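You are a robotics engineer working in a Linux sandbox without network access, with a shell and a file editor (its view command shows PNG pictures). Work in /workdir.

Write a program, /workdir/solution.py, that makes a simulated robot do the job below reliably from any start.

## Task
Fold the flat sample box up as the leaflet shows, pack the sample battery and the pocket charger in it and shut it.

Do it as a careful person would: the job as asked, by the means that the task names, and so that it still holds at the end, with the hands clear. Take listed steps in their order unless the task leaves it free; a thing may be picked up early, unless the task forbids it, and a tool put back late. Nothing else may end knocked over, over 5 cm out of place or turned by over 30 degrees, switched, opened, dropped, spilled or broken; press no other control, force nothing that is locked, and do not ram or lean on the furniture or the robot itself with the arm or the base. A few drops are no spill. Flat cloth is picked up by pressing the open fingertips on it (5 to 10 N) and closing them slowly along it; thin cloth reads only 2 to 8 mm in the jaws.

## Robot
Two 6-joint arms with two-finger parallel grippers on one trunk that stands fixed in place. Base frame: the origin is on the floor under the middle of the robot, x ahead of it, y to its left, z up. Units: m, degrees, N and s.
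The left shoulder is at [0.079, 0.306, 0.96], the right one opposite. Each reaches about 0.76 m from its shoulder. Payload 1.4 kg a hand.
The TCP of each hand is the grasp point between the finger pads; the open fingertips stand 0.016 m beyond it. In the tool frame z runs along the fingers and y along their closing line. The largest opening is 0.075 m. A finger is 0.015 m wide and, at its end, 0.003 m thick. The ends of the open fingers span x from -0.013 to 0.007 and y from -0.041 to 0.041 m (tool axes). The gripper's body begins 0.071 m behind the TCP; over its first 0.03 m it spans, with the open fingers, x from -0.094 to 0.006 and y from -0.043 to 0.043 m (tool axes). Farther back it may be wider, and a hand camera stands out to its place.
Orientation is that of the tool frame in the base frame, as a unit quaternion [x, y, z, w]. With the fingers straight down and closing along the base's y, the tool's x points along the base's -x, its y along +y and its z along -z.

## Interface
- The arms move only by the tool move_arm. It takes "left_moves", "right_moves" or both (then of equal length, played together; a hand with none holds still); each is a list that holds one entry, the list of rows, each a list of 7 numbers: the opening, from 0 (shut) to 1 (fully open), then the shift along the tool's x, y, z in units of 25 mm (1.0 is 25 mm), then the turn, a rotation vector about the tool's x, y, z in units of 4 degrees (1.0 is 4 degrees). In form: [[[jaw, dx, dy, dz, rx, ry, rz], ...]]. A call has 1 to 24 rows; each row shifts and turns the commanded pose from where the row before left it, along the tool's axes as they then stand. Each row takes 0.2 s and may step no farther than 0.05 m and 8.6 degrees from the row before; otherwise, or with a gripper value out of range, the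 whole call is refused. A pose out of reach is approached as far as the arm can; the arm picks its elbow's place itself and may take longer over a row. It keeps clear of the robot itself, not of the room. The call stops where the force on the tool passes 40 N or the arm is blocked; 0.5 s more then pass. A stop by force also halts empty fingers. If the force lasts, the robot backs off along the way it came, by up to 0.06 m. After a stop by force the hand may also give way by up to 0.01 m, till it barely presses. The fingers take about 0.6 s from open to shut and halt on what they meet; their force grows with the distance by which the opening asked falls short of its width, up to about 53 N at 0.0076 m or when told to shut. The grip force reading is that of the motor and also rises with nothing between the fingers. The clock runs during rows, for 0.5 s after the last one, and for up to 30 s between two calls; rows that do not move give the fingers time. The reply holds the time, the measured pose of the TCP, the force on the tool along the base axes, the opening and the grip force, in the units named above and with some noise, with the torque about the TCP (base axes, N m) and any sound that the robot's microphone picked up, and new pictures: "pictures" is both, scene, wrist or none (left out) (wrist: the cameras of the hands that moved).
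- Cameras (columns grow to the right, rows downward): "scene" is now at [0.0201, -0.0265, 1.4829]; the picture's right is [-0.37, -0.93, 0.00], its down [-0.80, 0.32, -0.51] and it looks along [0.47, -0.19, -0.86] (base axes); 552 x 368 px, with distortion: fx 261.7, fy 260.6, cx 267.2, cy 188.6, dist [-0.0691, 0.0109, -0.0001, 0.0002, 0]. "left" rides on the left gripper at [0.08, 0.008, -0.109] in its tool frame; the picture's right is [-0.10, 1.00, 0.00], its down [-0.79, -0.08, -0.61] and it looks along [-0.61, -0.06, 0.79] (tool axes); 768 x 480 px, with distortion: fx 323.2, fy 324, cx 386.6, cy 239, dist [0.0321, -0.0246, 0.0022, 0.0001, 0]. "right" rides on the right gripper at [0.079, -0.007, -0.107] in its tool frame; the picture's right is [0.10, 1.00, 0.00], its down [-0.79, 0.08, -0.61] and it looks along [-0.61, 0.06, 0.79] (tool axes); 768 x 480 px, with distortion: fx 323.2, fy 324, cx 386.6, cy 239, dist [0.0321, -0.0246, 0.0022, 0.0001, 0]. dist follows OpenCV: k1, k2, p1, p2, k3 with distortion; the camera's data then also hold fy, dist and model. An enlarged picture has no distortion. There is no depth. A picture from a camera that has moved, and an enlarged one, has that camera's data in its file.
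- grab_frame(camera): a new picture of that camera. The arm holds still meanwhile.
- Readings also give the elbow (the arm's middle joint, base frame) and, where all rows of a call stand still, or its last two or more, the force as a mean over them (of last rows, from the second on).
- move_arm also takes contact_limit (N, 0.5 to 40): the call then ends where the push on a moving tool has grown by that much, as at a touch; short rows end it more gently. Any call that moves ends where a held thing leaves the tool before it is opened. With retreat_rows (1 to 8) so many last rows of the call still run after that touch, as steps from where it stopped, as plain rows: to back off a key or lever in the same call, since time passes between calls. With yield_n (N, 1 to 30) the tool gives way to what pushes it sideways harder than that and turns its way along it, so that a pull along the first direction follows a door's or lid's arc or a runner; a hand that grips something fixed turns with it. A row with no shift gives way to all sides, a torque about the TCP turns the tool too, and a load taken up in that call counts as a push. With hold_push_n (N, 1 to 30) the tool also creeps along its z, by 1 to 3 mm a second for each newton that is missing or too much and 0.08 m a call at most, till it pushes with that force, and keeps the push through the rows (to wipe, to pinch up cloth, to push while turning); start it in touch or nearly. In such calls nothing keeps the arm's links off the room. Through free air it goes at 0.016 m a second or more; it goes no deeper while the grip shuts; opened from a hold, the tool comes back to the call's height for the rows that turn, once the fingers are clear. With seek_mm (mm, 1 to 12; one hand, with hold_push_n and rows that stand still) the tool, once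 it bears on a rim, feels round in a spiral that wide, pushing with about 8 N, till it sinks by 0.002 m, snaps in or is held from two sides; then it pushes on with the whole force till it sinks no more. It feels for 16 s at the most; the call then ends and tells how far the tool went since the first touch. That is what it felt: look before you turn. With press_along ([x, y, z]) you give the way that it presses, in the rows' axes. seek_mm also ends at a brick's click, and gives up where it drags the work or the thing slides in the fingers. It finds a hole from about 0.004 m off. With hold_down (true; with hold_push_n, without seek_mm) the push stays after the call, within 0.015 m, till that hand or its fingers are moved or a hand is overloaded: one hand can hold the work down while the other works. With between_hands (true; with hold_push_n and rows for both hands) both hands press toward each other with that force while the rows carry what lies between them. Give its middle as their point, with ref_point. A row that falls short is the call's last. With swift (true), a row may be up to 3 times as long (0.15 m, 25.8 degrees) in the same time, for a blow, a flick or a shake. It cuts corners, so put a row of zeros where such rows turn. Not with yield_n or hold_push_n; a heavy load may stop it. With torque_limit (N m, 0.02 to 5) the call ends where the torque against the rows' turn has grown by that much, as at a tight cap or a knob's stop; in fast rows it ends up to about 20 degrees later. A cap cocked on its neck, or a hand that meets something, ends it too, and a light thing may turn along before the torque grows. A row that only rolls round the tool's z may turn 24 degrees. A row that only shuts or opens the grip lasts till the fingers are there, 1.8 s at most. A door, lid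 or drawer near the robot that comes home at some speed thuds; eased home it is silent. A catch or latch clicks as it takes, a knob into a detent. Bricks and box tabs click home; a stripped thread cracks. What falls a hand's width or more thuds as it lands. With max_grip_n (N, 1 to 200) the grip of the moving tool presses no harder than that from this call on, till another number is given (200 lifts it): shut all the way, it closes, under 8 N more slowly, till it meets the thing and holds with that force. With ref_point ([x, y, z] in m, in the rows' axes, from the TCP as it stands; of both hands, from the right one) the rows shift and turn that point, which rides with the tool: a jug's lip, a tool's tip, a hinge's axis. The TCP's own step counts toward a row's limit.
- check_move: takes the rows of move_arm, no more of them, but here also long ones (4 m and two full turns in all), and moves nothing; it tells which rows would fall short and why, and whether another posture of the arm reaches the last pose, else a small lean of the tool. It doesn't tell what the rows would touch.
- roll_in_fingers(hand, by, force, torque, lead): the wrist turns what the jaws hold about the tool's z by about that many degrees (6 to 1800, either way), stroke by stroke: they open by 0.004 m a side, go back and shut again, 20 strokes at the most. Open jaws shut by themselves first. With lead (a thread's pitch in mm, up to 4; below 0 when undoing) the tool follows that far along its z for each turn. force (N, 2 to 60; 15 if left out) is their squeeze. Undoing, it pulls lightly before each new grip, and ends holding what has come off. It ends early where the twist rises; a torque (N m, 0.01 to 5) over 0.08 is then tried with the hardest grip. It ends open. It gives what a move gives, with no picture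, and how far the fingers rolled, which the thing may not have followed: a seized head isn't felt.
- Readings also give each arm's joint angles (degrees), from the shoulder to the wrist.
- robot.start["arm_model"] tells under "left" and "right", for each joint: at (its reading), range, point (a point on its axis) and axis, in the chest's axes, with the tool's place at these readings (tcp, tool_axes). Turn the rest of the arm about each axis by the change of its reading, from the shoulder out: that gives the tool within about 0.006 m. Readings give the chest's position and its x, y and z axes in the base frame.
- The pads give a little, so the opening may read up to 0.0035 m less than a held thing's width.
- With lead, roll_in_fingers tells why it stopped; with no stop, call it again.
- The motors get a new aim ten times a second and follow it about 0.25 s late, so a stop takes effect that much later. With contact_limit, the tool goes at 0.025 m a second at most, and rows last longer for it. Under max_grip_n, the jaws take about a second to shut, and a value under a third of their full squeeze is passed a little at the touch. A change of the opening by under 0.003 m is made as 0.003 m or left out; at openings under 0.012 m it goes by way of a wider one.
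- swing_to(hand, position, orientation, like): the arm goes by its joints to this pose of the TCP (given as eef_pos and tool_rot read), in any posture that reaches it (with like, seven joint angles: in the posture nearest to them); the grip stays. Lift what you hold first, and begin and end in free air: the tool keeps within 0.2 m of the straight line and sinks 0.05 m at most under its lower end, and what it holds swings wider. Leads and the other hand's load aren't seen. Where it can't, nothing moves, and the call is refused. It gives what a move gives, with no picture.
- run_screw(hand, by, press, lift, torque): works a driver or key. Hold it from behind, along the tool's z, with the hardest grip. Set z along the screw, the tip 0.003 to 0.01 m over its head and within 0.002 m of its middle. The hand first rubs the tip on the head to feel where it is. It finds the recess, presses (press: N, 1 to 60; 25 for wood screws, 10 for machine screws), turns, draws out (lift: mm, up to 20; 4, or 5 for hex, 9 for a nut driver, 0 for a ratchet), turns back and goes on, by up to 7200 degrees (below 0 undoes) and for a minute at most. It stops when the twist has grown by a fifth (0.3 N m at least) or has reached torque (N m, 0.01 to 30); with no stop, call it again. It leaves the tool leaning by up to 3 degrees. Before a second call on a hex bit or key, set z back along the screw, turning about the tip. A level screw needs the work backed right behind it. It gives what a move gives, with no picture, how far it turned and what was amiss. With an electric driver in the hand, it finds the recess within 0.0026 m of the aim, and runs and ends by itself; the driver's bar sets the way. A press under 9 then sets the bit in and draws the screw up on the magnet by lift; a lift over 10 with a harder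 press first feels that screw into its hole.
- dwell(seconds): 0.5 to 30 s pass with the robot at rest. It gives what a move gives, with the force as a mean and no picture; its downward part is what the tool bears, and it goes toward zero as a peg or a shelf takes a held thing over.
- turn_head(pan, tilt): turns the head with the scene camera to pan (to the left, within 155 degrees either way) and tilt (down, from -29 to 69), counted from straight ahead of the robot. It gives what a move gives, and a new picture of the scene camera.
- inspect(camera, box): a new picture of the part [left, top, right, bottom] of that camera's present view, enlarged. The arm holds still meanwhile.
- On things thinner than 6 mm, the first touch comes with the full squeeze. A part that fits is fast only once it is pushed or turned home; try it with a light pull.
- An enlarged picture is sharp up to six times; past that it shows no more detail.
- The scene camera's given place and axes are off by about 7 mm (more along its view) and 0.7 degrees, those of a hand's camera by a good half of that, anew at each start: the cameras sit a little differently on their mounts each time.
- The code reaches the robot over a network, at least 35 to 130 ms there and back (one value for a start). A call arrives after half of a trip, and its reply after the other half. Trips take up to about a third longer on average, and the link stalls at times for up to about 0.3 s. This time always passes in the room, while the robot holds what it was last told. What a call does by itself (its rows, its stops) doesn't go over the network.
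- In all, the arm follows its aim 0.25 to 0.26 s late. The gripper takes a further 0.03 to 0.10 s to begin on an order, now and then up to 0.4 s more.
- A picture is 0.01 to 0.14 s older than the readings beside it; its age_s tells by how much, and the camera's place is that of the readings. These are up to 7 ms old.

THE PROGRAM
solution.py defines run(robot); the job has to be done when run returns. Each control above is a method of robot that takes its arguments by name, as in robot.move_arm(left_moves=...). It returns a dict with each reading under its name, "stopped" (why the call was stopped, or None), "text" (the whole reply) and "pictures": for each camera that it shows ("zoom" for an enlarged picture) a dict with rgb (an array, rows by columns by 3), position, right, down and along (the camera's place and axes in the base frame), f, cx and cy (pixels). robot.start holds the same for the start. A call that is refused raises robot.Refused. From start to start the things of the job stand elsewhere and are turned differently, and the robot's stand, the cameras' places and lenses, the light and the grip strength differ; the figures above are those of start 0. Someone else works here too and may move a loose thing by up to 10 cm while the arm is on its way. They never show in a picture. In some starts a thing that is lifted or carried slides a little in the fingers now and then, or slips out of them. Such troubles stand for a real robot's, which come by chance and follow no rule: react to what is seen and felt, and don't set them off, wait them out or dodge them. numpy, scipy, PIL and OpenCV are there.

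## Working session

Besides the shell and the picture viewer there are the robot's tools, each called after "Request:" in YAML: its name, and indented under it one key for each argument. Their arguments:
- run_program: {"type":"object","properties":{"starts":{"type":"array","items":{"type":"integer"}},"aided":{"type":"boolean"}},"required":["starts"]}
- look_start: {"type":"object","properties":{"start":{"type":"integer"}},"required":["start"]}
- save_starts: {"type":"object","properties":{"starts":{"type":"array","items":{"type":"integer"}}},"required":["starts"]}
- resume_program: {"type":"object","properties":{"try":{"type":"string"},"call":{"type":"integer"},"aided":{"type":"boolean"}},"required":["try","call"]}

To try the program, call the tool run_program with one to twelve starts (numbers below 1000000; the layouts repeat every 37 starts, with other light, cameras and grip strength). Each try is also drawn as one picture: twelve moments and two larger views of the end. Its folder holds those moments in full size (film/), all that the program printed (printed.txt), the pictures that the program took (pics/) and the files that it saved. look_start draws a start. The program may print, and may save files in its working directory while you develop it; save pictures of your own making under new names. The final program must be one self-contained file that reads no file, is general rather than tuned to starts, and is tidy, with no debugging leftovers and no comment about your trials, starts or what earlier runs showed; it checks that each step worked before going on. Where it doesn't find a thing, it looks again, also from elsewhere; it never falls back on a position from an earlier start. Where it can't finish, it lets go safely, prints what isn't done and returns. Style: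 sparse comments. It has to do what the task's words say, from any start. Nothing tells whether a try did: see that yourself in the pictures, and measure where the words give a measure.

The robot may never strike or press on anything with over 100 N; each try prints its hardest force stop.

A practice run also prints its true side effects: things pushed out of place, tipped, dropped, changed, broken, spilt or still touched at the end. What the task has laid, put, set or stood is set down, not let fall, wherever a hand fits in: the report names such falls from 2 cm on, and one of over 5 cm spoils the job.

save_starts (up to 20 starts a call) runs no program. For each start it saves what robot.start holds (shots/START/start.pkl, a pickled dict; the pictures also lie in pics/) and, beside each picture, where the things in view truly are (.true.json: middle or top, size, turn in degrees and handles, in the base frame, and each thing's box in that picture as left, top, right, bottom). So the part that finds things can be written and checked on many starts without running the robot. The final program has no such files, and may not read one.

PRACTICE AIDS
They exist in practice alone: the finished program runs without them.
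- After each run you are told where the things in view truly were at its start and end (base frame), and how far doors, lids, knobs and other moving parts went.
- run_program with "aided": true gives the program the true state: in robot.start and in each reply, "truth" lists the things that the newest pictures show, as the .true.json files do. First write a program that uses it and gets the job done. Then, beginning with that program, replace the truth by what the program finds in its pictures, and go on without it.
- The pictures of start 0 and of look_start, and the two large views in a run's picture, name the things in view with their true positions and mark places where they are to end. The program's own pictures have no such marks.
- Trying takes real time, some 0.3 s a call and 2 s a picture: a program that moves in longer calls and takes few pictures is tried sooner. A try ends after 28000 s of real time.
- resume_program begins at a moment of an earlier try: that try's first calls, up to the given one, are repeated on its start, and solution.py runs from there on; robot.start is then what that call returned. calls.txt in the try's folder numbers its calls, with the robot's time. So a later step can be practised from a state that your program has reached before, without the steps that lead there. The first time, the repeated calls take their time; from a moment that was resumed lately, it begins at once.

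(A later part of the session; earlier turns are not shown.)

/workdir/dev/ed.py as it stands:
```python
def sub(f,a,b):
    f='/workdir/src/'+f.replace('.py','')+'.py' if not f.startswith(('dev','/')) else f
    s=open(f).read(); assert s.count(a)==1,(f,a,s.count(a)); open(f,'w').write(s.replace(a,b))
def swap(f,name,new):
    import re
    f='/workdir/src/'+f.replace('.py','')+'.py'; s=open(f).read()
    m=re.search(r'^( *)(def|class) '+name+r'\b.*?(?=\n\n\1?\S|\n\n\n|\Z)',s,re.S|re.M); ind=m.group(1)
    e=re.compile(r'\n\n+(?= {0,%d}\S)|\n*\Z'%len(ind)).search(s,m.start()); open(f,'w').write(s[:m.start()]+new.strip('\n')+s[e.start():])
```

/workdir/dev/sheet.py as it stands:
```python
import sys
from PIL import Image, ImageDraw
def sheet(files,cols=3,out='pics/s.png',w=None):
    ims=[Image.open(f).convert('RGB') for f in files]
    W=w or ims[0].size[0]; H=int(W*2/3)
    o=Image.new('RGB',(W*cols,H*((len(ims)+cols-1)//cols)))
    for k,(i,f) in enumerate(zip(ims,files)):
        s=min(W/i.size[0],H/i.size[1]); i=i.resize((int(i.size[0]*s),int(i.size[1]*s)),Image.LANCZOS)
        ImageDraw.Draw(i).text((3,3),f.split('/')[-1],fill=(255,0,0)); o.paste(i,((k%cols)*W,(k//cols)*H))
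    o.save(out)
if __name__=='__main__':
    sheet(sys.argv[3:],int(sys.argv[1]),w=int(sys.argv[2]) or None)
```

```bash
cd /workdir && cat > /tmp/e.py <<'EOF'
import sys; sys.path.insert(0,'/workdir/dev')
from ed import sub
sub('e_cell', """WHOLE_TABLE = (0.1, -0.7), (0.9, 0.7)
""", """WHOLE_TABLE = (0.1, -0.7), (0.9, 0.7)
LOOKOUTS = ((0.33, 0.24, 0.99, -20, 0), (0.27, 0.56, 0.96, 25, 0), (0.37, 0.54, 0.95, -40, 3))
""")
EOF
python3 /tmp/e.py; ./build "RESUME=('104_start32',462)
$(cat dev/blind.py)"; tail -30 solution.py; cat build; cat dev/hook.py
```

```text
    @patch(globals(), _n)
    def _(old, cell, *a, _n=_n):
        log(_n, *[getattr(x, 'name', x) for x in a]); old(cell, *a)
def revive(robot, number, call):
    cell = Cell.__new__(Cell); cell.robot = robot; cell.pan = cell.overview = None
    vars(cell).update(unplain(pickle.load(open(glob.glob(f'/workdir/runs/{number:03d}_*/states.pkl' if isinstance(number, int) else f'/workdir/runs/{number}/states.pkl')[0], 'rb'))[call]))
    cell.pressed = cell.pressed if isinstance(cell.pressed, set) else {w for w in WINGS if cell.box[w] > 80}; Dev.n = call; Dev.cell = cell
    return cell
RESUME = None
real_run = run
def run(robot):
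    t0 = time.time()
    try:
        if RESUME:
            cell = revive(robot, *RESUME)
            for i in cell.items: vars(i).setdefault('packed', False); vars(i).setdefault('lifted', i.packed or i.place is None); vars(i).setdefault('fallen', False)
            if cell.box['far wing'] > 45: globals()['plan'] = lambda c, p=plan: p(c)[5:]
            print(work(cell))
        else: real_run(robot)
    except Finished: pass
    except Exception: log(traceback.format_exc()); print(traceback.format_exc()[-600:])
    log('END', f'{time.time()-t0:.0f}s real', {k: round(v) for k, v in Dev.spent.items()}); print('END', tell(Dev.cell), Dev.n, 'calls')

RESUME=('104_start32',462)
@patch(Cell, 'spot')
def _(old, s, item, arm=None, *a):
    r = old(s, item, arm, *a)
    if item.name == 'charger' and not in_box(s, item) and (arm is None or abs(arm.p[1]) < 0.3 and arm.p[2] > 0.95): return None
    if arm: log('spot', item.name, arm.name, arm.p, r and r.place)
    return r
#!/bin/bash
# ./build [hook]: solution.py from src/ (+ a practice hook)
cd /workdir; python3 - "$@" <<'P'
import glob,sys
s='\n\n'.join(open(f).read() for f in sorted(glob.glob('src/*.py')))
open('dev/S.py','w').write(s)
if len(sys.argv)>1: s+='\n\n'+open('dev/hook.py').read()+'\n'+sys.argv[1].replace('\\n','\n')+'\n'
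open('solution.py','w').write(s)
P
import pickle, glob, time, traceback, os
np.set_printoptions(precision=3, suppress=True, linewidth=200)
class Dev:
    spent = collections.Counter(); n = 0; t = 0; truth = {}; states = {}; looks = []; trace = False; stop = None; shots = False; cams = (); out = open('log.txt', 'w')
def log(*a):
    print(f'[{Dev.n} {Dev.t:.0f}s]', *a, file=Dev.out, flush=True)
def true_box(cell):
    t = Dev.truth.get('flat sample box')
    if not t: return None
    m = cell.arms[0].flip[1]; far, near = ('right', 'left') if m > 0 else ('left', 'right')
    ang = {k: np.nan for k in PANELS if k != 'floor'}
    for n, v in Dev.truth.items():
        k = n[16:].replace('lid wing', 'wing').replace('lid flap', 'flap').replace(far, 'far').replace(near, 'near')
        if n.startswith('flat sample box') and k in PANELS and 'now' in v: ang[k] = v['now']
    return Box((t['centre'][0], t['centre'][1] * m, t['yaw'] if m > 0 else wrap(180 - t['yaw'])), ang)
def short(n): return ''.join(w[0] for w in n.split()) if ' ' in n else n
ORDER = [part('side', 1), part('side', -1), part('front ear', 1), part('front ear', -1), *FRONT, part('back ear', 1), part('back ear', -1), *BACK, part('wing', 1), part('wing', -1)]
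SH = dict(zip(ORDER, 'S+ S- FE+ FE- fr top in BE+ BE- bk lid flap W+ W-'.split()))
def tell(cell, est=True):
    t, b = true_box(cell), cell.box
    if t is None: return f'est {b.place} ' + ' '.join(f'{SH[k]}{b[k]:.0f}' for k in ORDER if abs(b[k]) > 1.5)
    d = b.place - t.place; tilt = Dev.truth['flat sample box'].get('tilt')
    return (f'box {t.place[0]:.3f} {t.place[1]:.3f} {t.place[2]:.0f} err({d[0]*1e3:.0f},{d[1]*1e3:.0f},{wrap(d[2]):.1f})' + (f' TILT{tilt}' if tilt else '') + ' '
        + ' '.join(f'{SH[k]}~{b[k]:.0f}' if np.isnan(t[k]) else f'{SH[k]}={t[k]:.0f}' + (f'(est {b[k]:.0f})' if est and abs(b[k] - t[k]) > 4 else '') for k in ORDER if abs(t[k]) > 1.5 or abs(b[k]) * est > 1.5))
def patch(owner, name):
    def deco(f):
        old = owner[name] if isinstance(owner, dict) else getattr(owner, name)
        new = lambda *a, **k: f(old, *a, **k)
        owner.__setitem__(name, new) if isinstance(owner, dict) else setattr(owner, name, new)
    return deco
@patch(Rig, 'call')
def _(old, s, control, **k):
    Dev.n += 1
    t0 = time.time(); r = old(s, control, **k); Dev.spent[control] += time.time() - t0; Dev.t = r.get('t', Dev.t)
    if r.get('pictures') or control == 'start':
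        for t in r.get('truth', []): Dev.truth[t['name']] = t
    if control == 'move_arm':
        for n in [n for n in Dev.truth if n.startswith('flat sample box ')]: del Dev.truth[n]
    if r.get('heard'): log('heard', r['heard'])
    if r.get('stopped'): log('STOPPED', r['stopped'], '|', r['text'][:300].replace('\n', ' '))
    return r
@patch(Rig, 'go')
def _(old, s, ways, **k):
    import sys
    who = sys._getframe(2).f_code.co_name; who = sys._getframe(3).f_code.co_name if who == 'track' else who
    if Dev.trace and who not in ('travel', 'let_go') and (Dev.trace is True or who in Dev.trace):
        n = max(map(len, ways.values())); each = Dev.shots
        for i in range(0, n, each or n):
            old(s, {a: (w + w[-1:] * n)[:n][i:i + (each or n)] for a, w in ways.items()}, **k)
            s.head_picture(*s.around_box())
            for a in Dev.cams: s.call('grab_frame', camera=getattr(s, a).name)
            t = true_box(s) or s.box; txt = ''
            for a, w in ways.items():
                p = w[min(len(w), i + (each or n)) - 1]; tip, R = a.real()
                txt += f" {'L' if a is s.left else 'R'}{((tip + R @ p.at - t.at('floor', 0, 0)) @ t.B * 1e3).round().astype(int)}d{((tip + R @ p.at - p.tip - p.R @ p.at) @ t.B * 1e3).round().astype(int)}F{(a.felt(p.at) @ t.B).round().astype(int)}w{a.width*1e3:.1f}"
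            log('   ', who, min(n, i + (each or n)), txt, '|', tell(s, False))
    else: old(s, ways, **k)
@patch(Cell, 'see')
def _(old, s, *groups):
    t0 = time.time(); before = s.box
    try: old(s, *groups)
    finally: log('see', tell(s), f'{time.time()-t0:.0f}s')
@patch(TopView, 'fit')
def _(old, s, box, loose, group):
    b = old(s, box, loose, group); a = s.agreement(b, s.card)
    if a < 0.88: log('agreement %.2f' % a)
    t = true_box(Dev.cell)
    pickle.dump(dict(picture=Dev.picture.__dict__, low=s.low, high=s.grid[-1, -1], before=(box.place, box.angles), loose=loose, groups=[group] if group else [], after=(b.place, b.angles), truth=t and (t.place, t.angles)), open(f'look{Dev.n:04d}.pkl', 'wb'))
    return b
@patch(TopView, '__init__')
def _(old, s, picture, *a):
    Dev.picture = picture; old(s, picture, *a)
@patch(Cell, 'find')
def _(old, s, item):
    old(s, item); t = Dev.truth.get({'battery': 'sample battery', 'charger': 'pocket charger'}[item.name]); m = s.arms[0].flip[1]
    e = t and (item.place - (t['centre'][0], t['centre'][1] * m, (t['yaw'] + 90) * m))
    if t is None or Dev.truth.get('last' + item.name) != t['centre'] or abs(e[:2]).max() > 0.02:
        log('find', item.name, item.place, 'EDGE' * int(item.on_edge()) + 'F' * item.fallen, t and f"err({e[0]*1e3:.0f},{e[1]*1e3:.0f},{wrap(e[2], 180):.0f}) z{t['centre'][2]} tilt{t['tilt']}")
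    if t: Dev.truth['last' + item.name] = t['centre']
@patch(Arm, 'learn')
def _(old, s, tip, R, noise):
    p, S = s.real(); n = s.sightings; old(s, tip, R, noise)
    log('learn', s.name, ((tip - p) * 1e3).round(1), np.degrees(logm(R @ S.T)).round(1), 'mount', (np.median(s.mounts or [ZERO], 0) * 1e3).round(1), len(s.mounts), '' if s.sightings > n else 'REJECTED')
@patch(Hitch, '__init__')
def _(old, s, *a):
    log('HITCH', a, ' < '.join(f'{f.name}:{f.lineno}' for f in traceback.extract_stack()[-3:-10:-1] if f.name not in ('<lambda>', '_')))
@patch(globals(), 'attempt')
def _(old, cell, action):
    Dev.cell = cell
    if cell.table is not None and getattr(action, '__name__', '') == 'act':
        keep = {k: v for k, v in vars(cell).items() if k not in ('robot', 'overview', 'pan')}
        Dev.states[Dev.n] = plain(keep); pickle.dump(Dev.states, open('states.pkl', 'wb'))
        step = next(c.cell_contents for c in action.__closure__ if isinstance(c.cell_contents, Step))
        log('=====', step.name)
        if Dev.stop and Dev.stop(step): raise Finished
    old(cell, action)
class Finished(Exception): pass
def plain(v):
    import io
    class P(pickle.Pickler):
        def persistent_id(s, o): return o.__name__ if isinstance(o, type) and o.__name__ in globals() and globals()[o.__name__] is o else None
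        def reducer_override(s, o):
            if type(o).__name__ in ('Arm', 'Box', 'Item', 'Table'): return object.__new__, (type(o),), dict(vars(o))
            return NotImplemented
    f = io.BytesIO(); P(f).dump(v); return f.getvalue()
def unplain(b):
    import io
    class U(pickle.Unpickler):
        def persistent_load(s, n): return globals()[n]
    return U(io.BytesIO(b)).load()
for _n in ('slide_item', 'move_box', 'nudge', 'carry_in', 'topple'):
    @patch(globals(), _n)
    def _(old, cell, *a, _n=_n):
        log(_n, *[getattr(x, 'name', x) for x in a]); old(cell, *a)
def revive(robot, number, call):
    cell = Cell.__new__(Cell); cell.robot = robot; cell.pan = cell.overview = None
    vars(cell).update(unplain(pickle.load(open(glob.glob(f'/workdir/runs/{number:03d}_*/states.pkl' if isinstance(number, int) else f'/workdir/runs/{number}/states.pkl')[0], 'rb'))[call]))
    cell.pressed = cell.pressed if isinstance(cell.pressed, set) else {w for w in WINGS if cell.box[w] > 80}; Dev.n = call; Dev.cell = cell
    return cell
RESUME = None
real_run = run
def run(robot):
    t0 = time.time()
    try:
        if RESUME:
            cell = revive(robot, *RESUME)
            for i in cell.items: vars(i).setdefault('packed', False); vars(i).setdefault('lifted', i.packed or i.place is None); vars(i).setdefault('fallen', False)
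            if cell.box['far wing'] > 45: globals()['plan'] = lambda c, p=plan: p(c)[5:]
            print(work(cell))
        else: real_run(robot)
    except Finished: pass
    except Exception: log(traceback.format_exc()); print(traceback.format_exc()[-600:])
    log('END', f'{time.time()-t0:.0f}s real', {k: round(v) for k, v in Dev.spent.items()}); print('END', tell(Dev.cell), Dev.n, 'calls')
```

Request:
resume_program:
  try: "104_start32"
  call: 462
  aided: true

```text
start 32: the program ran to its end; ended at 1406 s after 271 calls; force stops 0; side effects: none; picture: runs/109_start32/film.png
truly, at the start (base frame, m): flat sample box middle [0.379, -0.116, 0.741], turned 161.0 degrees; sample battery middle [0.393, 0.264, 0.748], turned -80.0 degrees; flat sample box inside top [0.378, -0.117, 0.743], turned 161.0 degrees; pocket charger middle [0.391, -0.451, 0.749], turned -38.0 degrees; flat sample box right front ear middle [0.3, 0.009, 0.741], turned to -0.0 degrees (shut 90.0, open 0.0); flat sample box lid middle [0.318, -0.292, 0.741], turned to -0.0 degrees (shut 90.0, open 0.0); flat sample box left lid wing middle [0.415, -0.328, 0.741], turned to 0.0 degrees (shut 90.0, open 0.0); flat sample box lid flap middle [0.29, -0.373, 0.741], turned to -0.0 degrees (shut 90.0, open 0.0); flat sample box right side middle [0.269, -0.078, 0.741], turned to -0.0 degrees (shut 90.0, open 0.0); flat sample box back wall middle [0.348, -0.206, 0.741], turned to -0.0 degrees (shut 90.0, open 0.0); flat sample box left back ear middle [0.458, -0.241, 0.741], turned to 0.0 degrees (shut 90.0, open 0.0); flat sample box right lid wing middle [0.219, -0.261, 0.741], turned to 0.0 degrees (shut 90.0, open 0.0); flat sample box front wall middle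 [0.41, -0.025, 0.741], turned to -0.0 degrees (shut 90.0, open 0.0); flat sample box wall top middle [0.42, 0.005, 0.741], turned to -0.0 degrees (shut 90.0, open 0.0); flat sample box inner wall middle [0.431, 0.036, 0.741], turned to -0.0 degrees (shut 90.0, open 0.0); flat sample box right back ear middle [0.239, -0.166, 0.741], turned to 0.0 degrees (shut 90.0, open 0.0)
truly, at the end (base frame, m): flat sample box middle [0.398, 0.045, 0.741], turned -179.0 degrees; sample battery middle [0.363, 0.034, 0.751], turned -179.0 degrees; flat sample box inside top [0.398, 0.043, 0.743], turned -179.0 degrees; flat sample box wall top middle [0.397, 0.108, 0.8], turned to 84.0 degrees (shut 90.0, open 0.0)
truly, parts that move: flat sample box right front ear turns from 90 (shut) to 0 (open) degrees: -0 at the start, -0 to 89.6 on the way, 89.6 at the end; flat sample box lid turns from 90 (shut) to 0 (open) degrees: -0 at the start, -0 to 92.1 on the way, 92.1 at the end; flat sample box left lid wing turns from 90 (shut) to 0 (open) degrees: 0 at the start, 0 to 89.6 on the way, 89.3 at the end; flat sample box lid flap turns from 90 (shut) to 0 (open) degrees: -0 at the start, -0 to 111.5 on the way, 87.1 at the end; flat sample box right side turns from 90 (shut) to 0 (open) degrees: -0 at the start, -0 to 89.4 on the way, 89.3 at the end; flat sample box back wall turns from 90 (shut) to 0 (open) degrees: -0 at the start, -0 to 90.4 on the way, 87.8 at the end; flat sample box left back ear turns from 90 (shut) to 0 (open) degrees: 0 at the start, 0 to 90 on the way, 89.5 at the end; flat sample box right lid wing turns from 90 (shut) to 0 (open) degrees: 0 at the start, 0 to 90.1 on the way, 89.5 at the end
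Hitch: the charger is not to be seen
Hitch: the charger is not to be seen
[]
END box 0.398 -0.045 -1 err(4,-4,0.8) S+~90 S-~90 FE+~90 FE-~90 fr~90 top=84 in~98 BE+~90 BE-~89 bk~87 lid~92 flap~75 W+~90 W-~90 733 calls
```

```bash
cd /workdir && cut -c1-220 runs/109_start32/log.txt | head -90; ls runs/109_start32/pics | head -60
```

```text
[462 0s] ===== packing the charger
[482 1103s] spot charger left [ 0.317 -0.23   1.004] None
[483 1103s] spot charger left [ 0.317 -0.23   1.004] None
[493 1113s] spot charger left [ 0.253 -0.554  0.974] None
[494 1113s] spot charger left [ 0.253 -0.554  0.974] None
[495 1113s] spot charger left [ 0.253 -0.554  0.974] None
[499 1117s] spot charger right [0.272 0.559 0.978] None
[500 1117s] spot charger right [0.272 0.559 0.978] None
[501 1117s] spot charger right [0.272 0.559 0.978] None
[505 1121s] spot charger left [ 0.351 -0.538  0.966] None
[506 1121s] spot charger left [ 0.351 -0.538  0.966] None
[507 1121s] spot charger left [ 0.351 -0.538  0.966] None
[511 1126s] spot charger right [0.375 0.539 0.969] None
[512 1126s] spot charger right [0.375 0.539 0.969] None
[513 1126s] spot charger right [0.375 0.539 0.969] None
[514 1128s] HITCH ('the charger is not to be seen',) find:1125 < arrange:1850 < act:2085 < attempt:2063
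[518 1131s] see box 0.397 -0.045 -1 err(4,-4,0.6) S+~90 S-~90 FE+~90 FE-=90 fr~90 top=83 in~98 BE+~90 BE-~89 bk~22 lid=20 flap=60 W+~90 W-=90 2s
[518 1131s] ===== packing the charger
[536 1139s] spot charger left [ 0.319 -0.234  1.004] None
[537 1139s] spot charger left [ 0.319 -0.234  1.004] None
[543 1145s] spot charger right [0.331 0.245 1.002] None
[547 1149s] spot charger left [ 0.255 -0.556  0.976] None
[548 1149s] spot charger left [ 0.255 -0.556  0.976] None
[549 1149s] spot charger left [ 0.255 -0.556  0.976] None
[553 1153s] spot charger right [0.274 0.557 0.977] None
[554 1153s] spot charger right [0.274 0.557 0.977] None
[555 1153s] spot charger right [0.274 0.557 0.977] None
[559 1158s] spot charger left [ 0.355 -0.538  0.968] None
[560 1158s] spot charger left [ 0.355 -0.538  0.968] None
[561 1158s] spot charger left [ 0.355 -0.538  0.968] None
[565 1162s] spot charger right [0.375 0.541 0.967] None
[566 1162s] spot charger right [0.375 0.541 0.967] None
[567 1162s] spot charger right [0.375 0.541 0.967] None
[568 1165s] HITCH ('the charger is not to be seen',) find:1125 < arrange:1850 < act:2085 < attempt:2063
[572 1168s] see box 0.397 -0.045 -1 err(4,-4,0.6) S+~90 S-~90 FE+~90 FE-=90 fr=90 top=83 in~98 BE+~90 BE-~89 bk~22 lid=20 flap=60 W+~90 W-=90 2s
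[572 1168s] ===== packing the charger
[590 1176s] spot charger left [ 0.319 -0.236  1.003] None
[591 1176s] spot charger left [ 0.319 -0.236  1.003] None
[601 1186s] spot charger left [ 0.256 -0.556  0.975] None
[602 1186s] spot charger left [ 0.256 -0.556  0.975] None
[603 1186s] spot charger left [ 0.256 -0.556  0.975] None
[607 1190s] spot charger right [0.275 0.558 0.977] None
[608 1190s] spot charger right [0.275 0.558 0.977] None
[609 1190s] spot charger right [0.275 0.558 0.977] None
[613 1194s] spot charger left [ 0.353 -0.538  0.967] None
[614 1194s] spot charger left [ 0.353 -0.538  0.967] None
[615 1194s] spot charger left [ 0.353 -0.538  0.967] None
[619 1198s] spot charger right [0.375 0.542 0.967] None
[620 1198s] spot charger right [0.375 0.542 0.967] [  0.429   0.479 130.   ]
[620 1198s] find charger [  0.429   0.479 130.   ]  err(-2,-1,2) z0.749 tilt0
[620 1198s] move_box [0.451 0.169 9.625]
[629 1230s] see box 0.453 0.169 8 err(0,-3,1.4) S+~90 S-=89 FE+~90 FE-~90 fr~90 top~81 in~98 BE+=87 BE-=89 bk=21 lid=20 flap=60 W+=90 W-=90 1s
[647 1238s] spot charger left [ 0.32  -0.234  1.004] None
[648 1238s] spot charger left [ 0.32  -0.234  1.004] None
[649 1238s] spot charger left [ 0.32  -0.234  1.004] None
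[654 1243s] spot charger right [0.333 0.244 1.005] None
[659 1248s] spot charger left [ 0.255 -0.556  0.976] None
[660 1248s] spot charger left [ 0.255 -0.556  0.976] None
[661 1248s] spot charger left [ 0.255 -0.556  0.976] None
[665 1252s] spot charger right [0.275 0.558 0.978] None
[666 1252s] spot charger right [0.275 0.558 0.978] None
[667 1252s] spot charger right [0.275 0.558 0.978] None
[671 1256s] spot charger left [ 0.353 -0.538  0.967] None
[672 1256s] spot charger left [ 0.353 -0.538  0.967] None
[673 1256s] spot charger left [ 0.353 -0.538  0.967] None
[677 1261s] spot charger right [0.376 0.54  0.967] [  0.428   0.476 127.875]
[677 1261s] carry_in charger
[680 1268s] spot charger right [0.43  0.47  0.811] [  0.426   0.475 127.   ]
[691 1296s] see box 0.453 0.169 8 err(0,-3,1.6) S+~90 S-=89 FE+~90 FE-~90 fr~90 top~81 in~98 BE+=87 BE-=89 bk=21 lid=20 flap=60 W+=90 W-=90 2s
[692 1296s] find battery [  0.417   0.172 100.375]  err(0,-2,1) z0.751 tilt0
[693 1296s] find charger [  0.488   0.17  100.   ]  err(0,-3,1) z0.752 tilt0
[694 1296s] see box 0.453 0.169 8 err(0,-3,1.4) S+~90 S-=89 FE+~90 FE-~90 fr~90 top~81 in~98 BE+=87 BE-=89 bk=21 lid=20 flap=60 W+=90 W-=90 1s
[694 1296s] ===== tucking the flap in
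[694 1296s] move_box [ 0.4   -0.048  0.   ]
[702 1324s] see box 0.398 -0.041 -1 err(5,-3,1.6) S+~90 S-~90 FE+~90 FE-~90 fr~90 top=83 in~98 BE+~90 BE-~89 bk~22 lid=19 flap=60 W+~90 W-=90 1s
[726 1381s] see box 0.398 -0.045 -1 err(6,-3,0.8) S+~90 S-~90 FE+~90 FE-~90 fr~90 top=83 in~98 BE+~90 BE-~89 bk~87 lid~85 flap~90 W+~90 W-~90 5s
[726 1381s] ===== shutting the lid
[733 1406s] see box 0.398 -0.045 -1 err(4,-4,0.8) S+~90 S-~90 FE+~90 FE-~90 fr~90 top=84 in~98 BE+~90 BE-~89 bk~87 lid~92 flap~75 W+~90 W-~90 4s
[733 1406s] END 408s real {'turn_head': 17, 'inspect': 34, 'move_arm': 205, 'grab_frame': 81, 'swing_to': 2, 'dwell': 29}
518_zoom.json
518_zoom.png
519_scene.json
519_scene.png
520_zoom.json
520_zoom.png
521_zoom.json
521_zoom.png
522_zoom.json
522_zoom.png
523_zoom.json
523_zoom.png
524_zoom.json
524_zoom.png
525_scene.json
525_scene.png
526_zoom.json
526_zoom.png
527_zoom.json
527_zoom.png
528_zoom.json
528_zoom.png
529_zoom.json
529_zoom.png
530_scene.json
530_scene.png
531_zoom.json
531_zoom.png
532_zoom.json
532_zoom.png
533_zoom.json
533_zoom.png
534_zoom.json
534_zoom.png
536_left.json
536_left.png
537_left.json
537_left.png
538_left.json
538_left.png
539_left.json
539_left.png
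542_right.json
542_right.png
543_right.json
543_right.png
544_right.json
544_right.png
545_right.json
545_right.png
548_left.json
548_left.png
549_left.json
549_left.png
550_left.json
550_left.png
551_left.json
551_left.png
554_right.json
554_right.png
```

```bash
cd /workdir && ls runs/109_start32/pics | grep png | sed -n 28,60p | tr '\n' ' '; cat dev/pc; W=520 dev/pc 109_start32 554 566 608 620; grep -n "def looks_like" -A42 src/d_sight.py; grep -n "def shows" -A14 src/d_sight.py; grep -n "def cover" -A14 src/d_sight.py
```

```text
550_left.png 551_left.png 554_right.png 555_right.png 556_right.png 557_right.png 560_left.png 561_left.png 562_left.png 563_left.png 566_right.png 567_right.png 568_right.png 569_right.png 573_scene.png 574_zoom.png 575_zoom.png 576_zoom.png 577_zoom.png 578_zoom.png 579_scene.png 580_zoom.png 581_zoom.png 582_zoom.png 583_zoom.png 584_scene.png 585_zoom.png 586_zoom.png 587_zoom.png 588_zoom.png 590_left.png 591_left.png 592_left.png #!/usr/bin/env python3
"""dev/pc RUN call...: sheet of the pictures taken at these calls"""
import sys,glob,os,re
sys.path.insert(0,'/workdir/dev')
from sheet import sheet
d=glob.glob(f'/workdir/runs/{sys.argv[1]}')[0]
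calls=[int(l.split()[0]) for l in open(d+'/calls.txt') if re.search('inspect|grab_frame|turn_head',l)]
pics=sorted((f for f in glob.glob(d+'/pics/*.png') if not os.path.basename(f).startswith('000')),key=lambda f:int(os.path.basename(f).split('_')[0]))
assert len(calls)==len(pics),(len(calls),len(pics))
m=dict(zip(calls,pics)); fs=[m[int(c)] for c in sys.argv[2:] if int(c) in m]; print([os.path.basename(f) for f in fs])
if not os.environ.get('N'): sheet(fs,min(3,len(fs)),w=int(os.environ.get('W',420)))
264:    def looks_like(self, item, box):
265-        """Evidence for the item; none against it in deep shade or behind raised card."""
266-        casing = self.casing(item)
267-        if not item.blue:
268-            casing &= self.grown(self.enclosed(self.blue), 0.003) == 0
269-        raised = [solid for solid in box.solids() if solid[:, 2].max() > TABLE + 0.025]
270-        unknown = self.silhouette(raised) | (self.light < 0.3)
271-        return self.evidence(np.where(self.enclosed(casing), 1, unknown - 1.0))
272-
273-    def shows(self, item, evidence):
274-        """Whether the item is there. Its label has to show unless it may have turned over."""
275-        outline = self.silhouette(item.solids()) > 0
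276-        share = self.casing(item)[outline].sum() / ((evidence[outline] != 0).sum() + 1)
277-        seen = (evidence[outline] > 0).sum() * self.scale ** 2 / item.size[0] / item.size[1:].max()
278-        coloured = share > (0.5 if item.on_edge() else 0.15) and (share < 0.8 or item.lifted)
279-        return coloured and seen > 0.4 and self.agreement(item, evidence) > 0.6
280-
281-
282-class Table:
283-    """The table's front edge, its free spots, and the leaflet as a wall of points."""
284-
285-    def __init__(self, view, things):
286-        taken = view.covered(things, 0.02)
287-        self.edge = self.front_edge(view, view.clear & ~taken)
288-        x, y = view.grid[..., 0], view.grid[..., 1]
289-        printed = (view.slopes[0] + view.slopes[2] > 0.03 ** 2) & view.clear & ~taken
290-        printed = np.uint8(printed & (x > self.edge + 0.1) & (np.abs(y) < 0.42))
291-        for operation in (cv2.MORPH_CLOSE, cv2.MORPH_OPEN):
292-            printed = cv2.morphologyEx(printed, operation, disc(0.012 / view.scale))
293-        rows = np.flatnonzero(printed.any(1))[::4]
294-        feet = view.grid[rows, printed[rows].argmax(1)]
295-        self.wall = np.array([(x + 0.45 * up, y, TABLE + up, 0.01) for x, y in feet if x < 0.8
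296-                              for up in np.arange(0, 0.28, 0.025)] + [(1, 0, TABLE, 0)])
297-        bare = (view.light > 0.7) & (np.abs(view.warmth) < 0.07) & view.clear & (printed == 0)
298-        depth = cv2.distanceTransform(np.uint8((bare | taken) & (x > self.edge)), cv2.DIST_L2, 5)
299-        self.spots = view.grid[::3, ::3][depth[::3, ::3] * view.scale > 0.055]
300-
301-    @staticmethod
302-    def front_edge(view, free):
303-        """The x of the farthest line across the view at which the light drops toward the robot."""
304-        light = np.where(free, np.log(view.light + 0.1), np.nan)
305-        drop = np.roll(light, -2, 1) - np.roll(light, 2, 1)
306-        xs = np.arange(0.2, 0.42, 0.002)
273:    def shows(self, item, evidence):
274-        """Whether the item is there. Its label has to show unless it may have turned over."""
275-        outline = self.silhouette(item.solids()) > 0
276-        share = self.casing(item)[outline].sum() / ((evidence[outline] != 0).sum() + 1)
277-        seen = (evidence[outline] > 0).sum() * self.scale ** 2 / item.size[0] / item.size[1:].max()
278-        coloured = share > (0.5 if item.on_edge() else 0.15) and (share < 0.8 or item.lifted)
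279-        return coloured and seen > 0.4 and self.agreement(item, evidence) > 0.6
280-
281-
282-class Table:
283-    """The table's front edge, its free spots, and the leaflet as a wall of points."""
284-
285-    def __init__(self, view, things):
286-        taken = view.covered(things, 0.02)
287-        self.edge = self.front_edge(view, view.clear & ~taken)
177:    def covered(self, things, margin):
178-        solids = [solid for thing in things for solid in thing.solids()]
179-        return self.grown(self.silhouette(solids), margin) > 0
180-
181:    def cover(self, thing, evidence):
182-        """The area of the thing's outline that looks like it, less what does not, in mm2."""
183-        mask = self.silhouette(thing.solids())
184-        return cv2.mean(evidence, mask)[0] * cv2.countNonZero(mask) * (1e3 * self.scale) ** 2
185-
186-    def agreement(self, thing, evidence):
187-        """From 1 down: how well the outline is filled, and how free the band round it is."""
188-        mask = self.silhouette(thing.solids())
189-        band = self.grown(mask, 0.012) > self.grown(mask, 0.003)
190-        inside, outside = evidence[mask > 0], evidence[band]
191-        return min(inside.sum() / (np.abs(inside).sum() + 0.02 * inside.size + 1),
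192-                   -outside.sum() / (np.abs(outside).sum() + 1) + 0.2)
193-
194-    def locate(self, thing, evidence, yaws, radius):
195-        """The thing at its best place in the whole view."""Traceback (most recent call last):
  File "/workdir/dev/pc", line 9, in <module>
    assert len(calls)==len(pics),(len(calls),len(pics))
           ^^^^^^^^^^^^^^^^^^^^^
AssertionError: (316, 172)
```

View /workdir/pics/s.png

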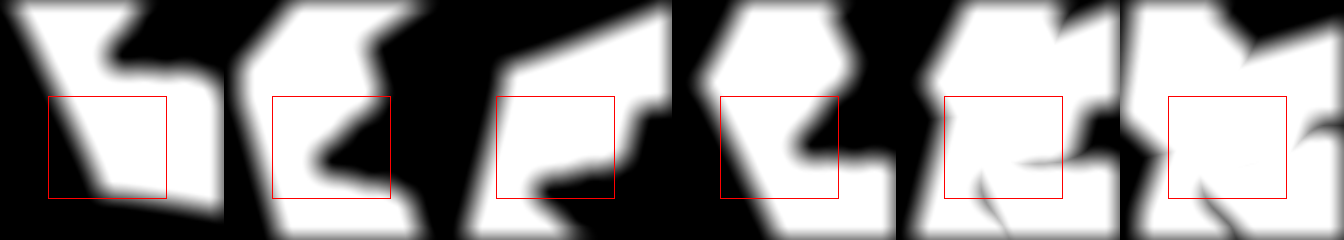

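```bash
cd /workdir && python3 - <<'EOF'
import sys; sys.path.insert(0,'dev')
from sheet import sheet
d='runs/109_start32/pics/'
sheet([d+'554_right.png',d+'566_right.png'],2,w=700)
EOF
ls runs/109_start32/pics | grep png | sed -n 60,100p | tr '\n' ' '
```

```text
592_left.png 593_left.png 596_right.png 597_right.png 598_right.png 599_right.png 602_left.png 603_left.png 604_left.png 605_left.png 608_right.png 609_right.png 610_right.png 611_right.png 614_left.png 615_left.png 616_left.png 617_left.png 620_right.png 621_right.png 622_right.png 623_right.png 627_scene.png 628_zoom.png 629_zoom.png 630_zoom.png 631_zoom.png 632_zoom.png 633_scene.png 634_zoom.png 635_zoom.png 636_zoom.png 637_zoom.png 638_scene.png 639_zoom.png 640_zoom.png 641_zoom.png 642_zoom.png 644_left.png 645_left.png 646_left.png 
```

View /workdir/pics/s.png

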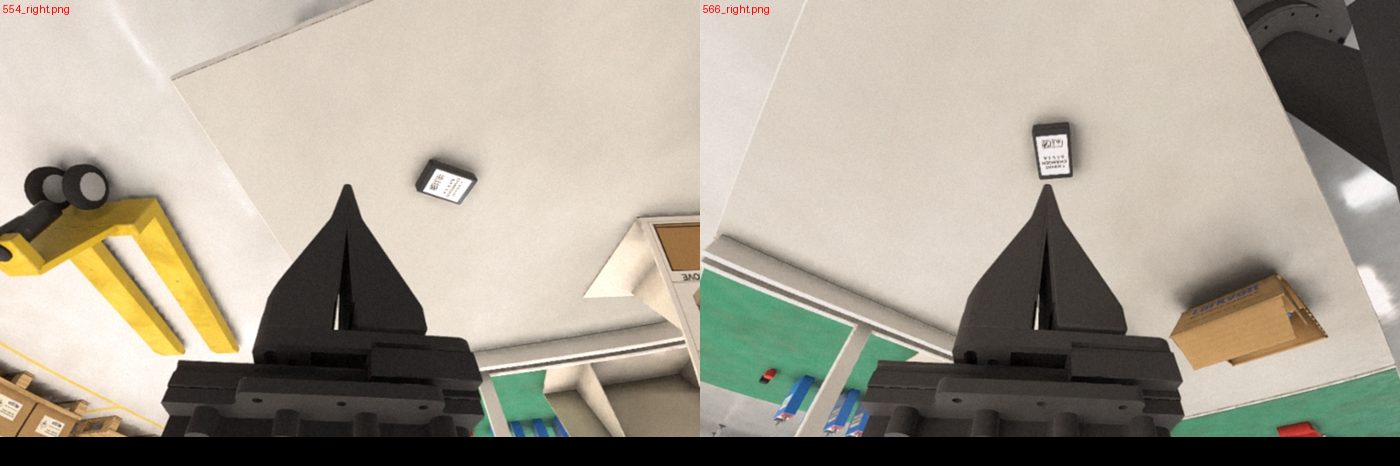

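```bash
cd /workdir && cat dev/off.py; sed -n 1,262p src/d_sight.py
```

```text
import sys,pickle,glob,io,os
sys.path.insert(0,'/workdir/dev')
import S
from S import *
np.set_printoptions(precision=3, suppress=True, linewidth=200)
def unplain(b):
    class U(pickle.Unpickler):
        def persistent_load(s, n): return getattr(S,n)
    return U(io.BytesIO(b)).load()
def state(run,call):
    cell = Cell.__new__(Cell); cell.robot=None; cell.pan=cell.overview=None
    vars(cell).update(unplain(pickle.load(open(sorted(glob.glob(f'/workdir/runs/{run}*/states.pkl'),key=len)[0],'rb'))[call])); return cell
def look(path):
    d=pickle.load(open(path,'rb')); p=Picture.__new__(Picture); vars(p).update(d['picture'])
    v=TopView(p,d['low'],d['high']+0.0005,0.001); v.picture=p
    return v,d
def draw(v,box,k=2):
    o=cv2.resize(v.picture.rgb[...,::-1],None,fx=k,fy=k,interpolation=cv2.INTER_CUBIC)
    for u in v.picture.project(box.visible_edges(v.eye)[0]): cv2.circle(o,(int(u[0]*k+k/2),int(u[1]*k+k/2)),1,(0,0,255),-1)
    return o
APEX = vec(0.0059, 0, 0.0144)  # where the fingertips' outline peaks in a hand camera's picture


class Picture:
    def __init__(self, data, arms):
        flip = arms[0].flip
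        self.rgb, self.position = unclipped(data['rgb']), data['position'] * flip
        self.axes = (np.array([data[key] for key in ('right', 'down', 'along')]) * flip).T
        self.f, self.centre = vec(data['f'], data.get('fy', data['f'])), vec(data['cx'], data['cy'])
        self.dist = np.array(data.get('dist', [0] * 5), float)
        self.size = np.array(self.rgb.shape[1::-1])
        self.clear = np.ones(self.rgb.shape[:2], np.uint8)
        for arm in arms:
            self.hide(arm.outline())

    def hide(self, balls):
        for (x, y, z), radius in zip((balls[:, :3] - self.position) @ self.axes, balls[:, 3]):
            if z > radius + 0.04 and np.hypot(x, y) < 2.5 * z:
                radius = (radius + min(0.016, 0.08 * z)) * np.linalg.norm([x, y, z]) / z ** 2
                centre = self.centre + self.f * vec(x, y) / z
                cv2.circle(self.clear, centre.astype(int).tolist(), int(radius * self.f[0]), 0, -1)

    def moved(self, shift, turn):
        picture = copy.copy(self)
        picture.position, picture.axes = self.position + shift, turn @ self.axes
        return picture

    def project(self, points):
        local = (points - self.position) @ self.axes
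        x, y = np.moveaxis(local[..., :2] / np.maximum(local[..., 2:], 1e-3), -1, 0)
        k1, k2, p1, p2, _ = self.dist
        r = np.minimum(x * x + y * y, 3)
        k = 1 + k1 * r + k2 * r * r
        return self.centre + self.f * np.stack([x * k + 2 * p1 * x * y + p2 * (r + 2 * x * x),
                                                y * k + 2 * p2 * x * y + p1 * (r + 2 * y * y)], -1)

    def ray(self, pixel):
        distorted = ((pixel - self.centre) / self.f)[None, None]
        return self.axes @ np.r_[cv2.undistortPoints(distorted, np.eye(3), self.dist)[0, 0], 1]

    def align(self, box, reaches):
        """Moves the camera till the flat blank's outline fits; also gives the fit's information."""
        rgb = self.rgb.astype(np.float32)
        white = white_of(rgb[::3, ::3].reshape(-1, 3))
        warmth = cv2.GaussianBlur(rgb[..., 0] / white[0] - rgb[..., 2] / white[2], (0, 0), 0.7)
        light = (rgb / white).mean(2)
        rim, outward = box.put('floor', OUTLINE[0] + CARD * Z), OUTLINE[1] @ box.B.T
        picture = self
        for reach in reaches:
            pixels = picture.project(rim)
            inside = ((pixels > 4) & (pixels < self.size - 5)).all(1)
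            if inside.sum() < 40:
                return None
            points, normals, pixels = rim[inside], outward[inside], pixels[inside]
            along = picture.project(points + 0.001 * cross(Z, normals)) - pixels
            across = along[:, ::-1] * [1, -1] / np.linalg.norm(along, axis=1)[:, None]
            out = picture.project(points + 0.001 * normals) - pixels
            across *= np.sign((across * out).sum(1))[:, None]
            scan = np.arange(-reach - 2, reach + 2.01, 0.5)
            profile = sample(warmth, pixels[:, None] + across[:, None] * scan[:, None])
            drop, scan = profile[:, :-4] - profile[:, 4:], scan[2:-2]
            peak = np.argmax(drop * (1 - 0.3 * np.abs(scan) / reach), 1).clip(1, len(scan) - 2)
            a, b, c = (drop[np.arange(len(peak)), peak + k] for k in (-1, 0, 1))
            found = scan[peak] + 0.25 * np.clip((a - c) / np.minimum(a - 2 * b + c, -1e-6), -2, 2)
            good = (b > 0.08) & (sample(light, pixels + across * (found + 7)[:, None]) > 0.45)
            trust = good * np.where(((points - picture.position) * normals).sum(1) < 0, 0.3, 1)
            J = np.stack([((picture.moved(d[:3], expm(d[3:])).project(points) - pixels) * across)
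                          .sum(1) / 1e-4 for d in np.eye(6) * 1e-4], 1)
            change, damping = np.zeros(6), np.diag([1, 1, 1, .04, .04, .04]) * (40 * reach) ** 2
            for _ in range(6):
                miss = found - J @ change
                weight = trust / (1 + (4 * miss / reach) ** 2) ** 2
                information = J.T @ (J * weight[:, None])
                change = np.linalg.solve(information + damping, J.T @ (weight * found))
            picture = picture.moved(change[:3], expm(change[3:]))
        fitting = (good & (np.abs(miss) < 1.5)).sum()
        return (picture, information) if fitting > max(60, 0.7 * good.sum()) else None

    def mount_error(self, arm):
        """How far the open fingertips show from where the camera's given place puts them."""
        light = cv2.GaussianBlur(self.rgb.max(2).astype(np.float32), (0, 0), 0.6)
        span, rays = arm.width + 0.003, []
        for sy in (-1, 1):
            u, v = self.project(arm.p + arm.R @ (APEX + sy * span / 2 * Y)).astype(int)
            window = cv2.resize(light[v - 40:v + 50, u - 40:u + 40], None, fx=4, fy=4,
                                interpolation=cv2.INTER_CUBIC)
            dark, bright = np.percentile(window[-40:], 12), np.percentile(window[:120], 40)
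            labels = cv2.connectedComponents(np.uint8(window < (dark + bright) / 2))[1]
            if bright < dark + 40 or not labels[-1].any():
                return None
            y, x = np.nonzero(labels == np.bincount(labels[-1])[1:].argmax() + 1)
            top = y < y.min() + 14
            if y.min() < 10 or not 100 < top.sum() < 450:
                return None
            ray = self.ray((vec(x[top].mean(), y[top].mean()) + 0.5) / 4 + (u - 40.5, v - 40.5))
            rays.append(ray @ arm.R / np.linalg.norm((ray @ arm.R)[::2]))
        apex = np.mean(rays, 0) * span / (rays[1][1] - rays[0][1])
        return (self.position - arm.p) @ arm.R + apex - APEX


def unclipped(rgb):
    """In a blown-out picture, white stands for much more than it reads: darkens all the rest."""
    green = rgb[..., 1:2]
    if (green > 250).mean() < max(0.3, 0.75 * (green > 200).mean()):
        return rgb
    return np.uint8(rgb * np.interp(np.minimum(rgb, green), (246, 253), (0.67, 1)))


def sample(image, pixels):
    return map_coordinates(image, [pixels[..., 1], pixels[..., 0]], order=1, mode='nearest')


def warmth_of(rgb):
    return (rgb[..., 0] - rgb[..., 2]) / (rgb[..., 0] + rgb[..., 2] + 0.1)


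def white_of(colours):
    """The colour of the table or a label: pale, and cooler than the card."""
    pallor = colours.min(1)
    pale = colours[pallor >= 0.6 * np.percentile(pallor, 98)]
    warmth = warmth_of(pale)
    return np.maximum(np.percentile(pale[warmth < np.percentile(warmth, 10) + 0.08], 60, 0), 1)


def disc(radius):
    return cv2.getStructuringElement(cv2.MORPH_ELLIPSE, (2 * int(radius) + 1,) * 2)


def crowding(pixels, tx, ty, length, span=9):
    """How many edges fall together at each point; they have to share its evidence."""
    pairs = cKDTree(pixels).query_pairs(span, output_type='ndarray')
    i, j = np.r_[pairs, pairs[:, ::-1]].T
    dx, dy = (pixels[j] - pixels[i]).T
    along, across = np.abs(dx * tx[i] + dy * ty[i]), dx * ty[i] - dy * tx[i]
    shares = length[j] * (1 - along / span) * np.exp(-(across / 3) ** 2)
    return np.maximum((length + np.bincount(i, shares, len(pixels))) / span, 1)


class TopView:
    """A picture redrawn as it falls on the table, in colours relative to the table's."""

    def __init__(self, picture, low, high, scale):
        self.eye, self.low, self.scale = picture.position, np.array(low), scale
        x, y = np.meshgrid(*(np.arange(a, b, scale) for a, b in zip(low, high)))
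        self.grid = np.dstack([x, y])
        pixels = np.float32(picture.project(np.dstack([x, y, np.full_like(x, TABLE)])))
        rgb = np.float32(cv2.remap(picture.rgb, pixels, None, cv2.INTER_LINEAR))
        self.clear = cv2.remap(picture.clear, pixels, None, cv2.INTER_NEAREST) > 0
        self.clear &= x > low[0] + self.pixels(CHEST[None])[0, 0] * scale + 0.008
        rgb /= white_of(rgb[self.clear]) if self.clear.any() else 1
        self.warmth = warmth_of(rgb)
        self.light, self.blue = rgb.mean(2), self.warmth < -0.13
        self.card = self.evidence(np.clip((self.warmth - 0.115) / 0.05, -1, 1))
        self.card[self.grown(np.uint8(self.blue), 0.003) > 0] = 0
        smooth = cv2.GaussianBlur(np.log(self.light + 0.1), (0, 0), 0.9)
        gx, gy = (cv2.Sobel(smooth, cv2.CV_32F, *d) * self.clear / 8 for d in ((1, 0), (0, 1)))
        self.slopes = [cv2.GaussianBlur(g, (0, 0), 1.2) for g in (gx * gx, gx * gy, gy * gy)]

    def evidence(self, votes):
        return np.float32(np.where(self.clear, votes, 0))

    def grown(self, mask, margin):
        return cv2.dilate(mask, disc(margin / self.scale))

    def pixels(self, points):
        rays = points - self.eye
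        reach = (TABLE - self.eye[2]) / np.minimum(rays[:, 2:], -0.01)
        return (self.eye[:2] + rays[:, :2] * reach - self.low) / self.scale

    def silhouette(self, solids, shape=None, shift=0):
        mask = np.zeros(shape or self.light.shape, np.uint8)
        for solid in solids:
            corners = np.int32((self.pixels(solid) + shift) * 16)
            cv2.fillConvexPoly(mask, cv2.convexHull(corners), 1, shift=4)
        return mask

    def covered(self, things, margin):
        solids = [solid for thing in things for solid in thing.solids()]
        return self.grown(self.silhouette(solids), margin) > 0

    def cover(self, thing, evidence):
        """The area of the thing's outline that looks like it, less what does not, in mm2."""
        mask = self.silhouette(thing.solids())
        return cv2.mean(evidence, mask)[0] * cv2.countNonZero(mask) * (1e3 * self.scale) ** 2

    def agreement(self, thing, evidence):
        """From 1 down: how well the outline is filled, and how free the band round it is."""
        mask = self.silhouette(thing.solids())
        band = self.grown(mask, 0.012) > self.grown(mask, 0.003)
        inside, outside = evidence[mask > 0], evidence[band]
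        return min(inside.sum() / (np.abs(inside).sum() + 0.02 * inside.size + 1),
                   -outside.sum() / (np.abs(outside).sum() + 1) + 0.2)

    def locate(self, thing, evidence, yaws, radius):
        """The thing at its best place in the whole view."""
        half, found = int(radius / self.scale), []
        shift = half - (thing.place[:2] - self.low) / self.scale
        for yaw in yaws:
            turned = thing.moved(vec(*thing.place[:2], yaw))
            mask = self.silhouette(turned.solids(), (2 * half + 1,) * 2, shift)
            kernel = np.float32(2 * mask) - self.grown(mask, 0.016)
            fit = cv2.filter2D(evidence, -1, kernel, borderType=cv2.BORDER_CONSTANT)
            _, score, _, (u, v) = cv2.minMaxLoc(fit)
            found.append((score, *self.grid[v, u], yaw))
        return thing.moved(vec(*max(found)[1:]))

    def settle(self, thing, evidence):
        steps = np.diag([3 * self.scale, 3 * self.scale, 3])
        place = climb(lambda x: self.cover(thing.moved(x), evidence), thing.place, steps)[0]
        return thing.moved(place)

    def match(self, box):
        points, steps = box.visible_edges(self.eye)
        pixels = self.pixels(points)
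        along = self.pixels(points + steps) - pixels
        length = np.linalg.norm(along, axis=1) + 1e-6
        (tx, ty), (xx, xy, yy) = along.T / length, (sample(g, pixels) for g in self.slopes)
        energy = np.maximum(ty * ty * xx - 2 * tx * ty * xy + tx * tx * yy, 0)
        weight = length * (xx + yy > 0) / crowding(pixels, tx, ty, length)
        edges = (energy / (energy + 0.02 ** 2) - 0.35) @ weight * 1e3 * self.scale
        sunk = max(0, TABLE - points[:, 2].min())
        return self.cover(box, self.card) + 5 * edges - 2e5 * sunk

    def fit(self, box, loose, group):
        """Refines the place and the loose creases, after trying all angles for the group."""
        for _ in range(2 if group else 0):
            scan = np.arange(0, 110, (4, 10, 15)[len(group) - 1])
            tried = [box.bent(group, *a) for a in itertools.product(scan, repeat=len(group))]
            tried = sorted(tried, key=lambda b: -self.cover(b, self.card))[:60]
            tried = sorted(tried, key=lambda b: -self.match(b))[:2 * len(group) - 1] + [box]
            standing = len(group) == 1 and box[group[0]] > 76  # edge-on, its lean hardly shows
            box = max((self.refine(b, group, 2) for b in tried),
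                      key=lambda b: self.match(b) - 12 * standing * min(box.bend_to(b), 15))
            box = self.refine(box, sorted(loose), 4)
        return box if group else self.refine(box, sorted(loose), 4)

    def refine(self, box, names, rounds):
        def shaped(x):
            return box.moved(x[:3]).bent(names, *x[3:])

        def score(x):
            return self.match(shaped(x)) - 8 * box.bend_to(shaped(x))

        start = np.r_[box.place, [box[name] for name in names]]
        steps = list(np.diag([0.003, 0.003, 1.5] + [6] * len(names)))
        steps += [steps[3 + k] - steps[3 + names.index(PANELS[name].parent)]
                  for k, name in enumerate(names)
                  if PANELS[name].parent in names and name in FRONT + BACK]
        return shaped(climb(score, start, np.array(steps), rounds)[0])

    def casing(self, item):
        dark = (self.light < 0.5) & (self.warmth < 0.15) & ~self.blue
        return (self.blue if item.blue else dark) & self.clear

    def enclosed(self, casing):
        """A casing's colour, filled in with the label that it surrounds."""
        mask = np.uint8(casing)
        for contour in cv2.findContours(mask, cv2.RETR_LIST, cv2.CHAIN_APPROX_SIMPLE)[0]:
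            hull = cv2.convexHull(contour)
            if cv2.contourArea(hull) * self.scale ** 2 < 0.008:
                cv2.fillConvexPoly(mask, hull, 1)
        return mask & (self.warmth < 0.15)
```

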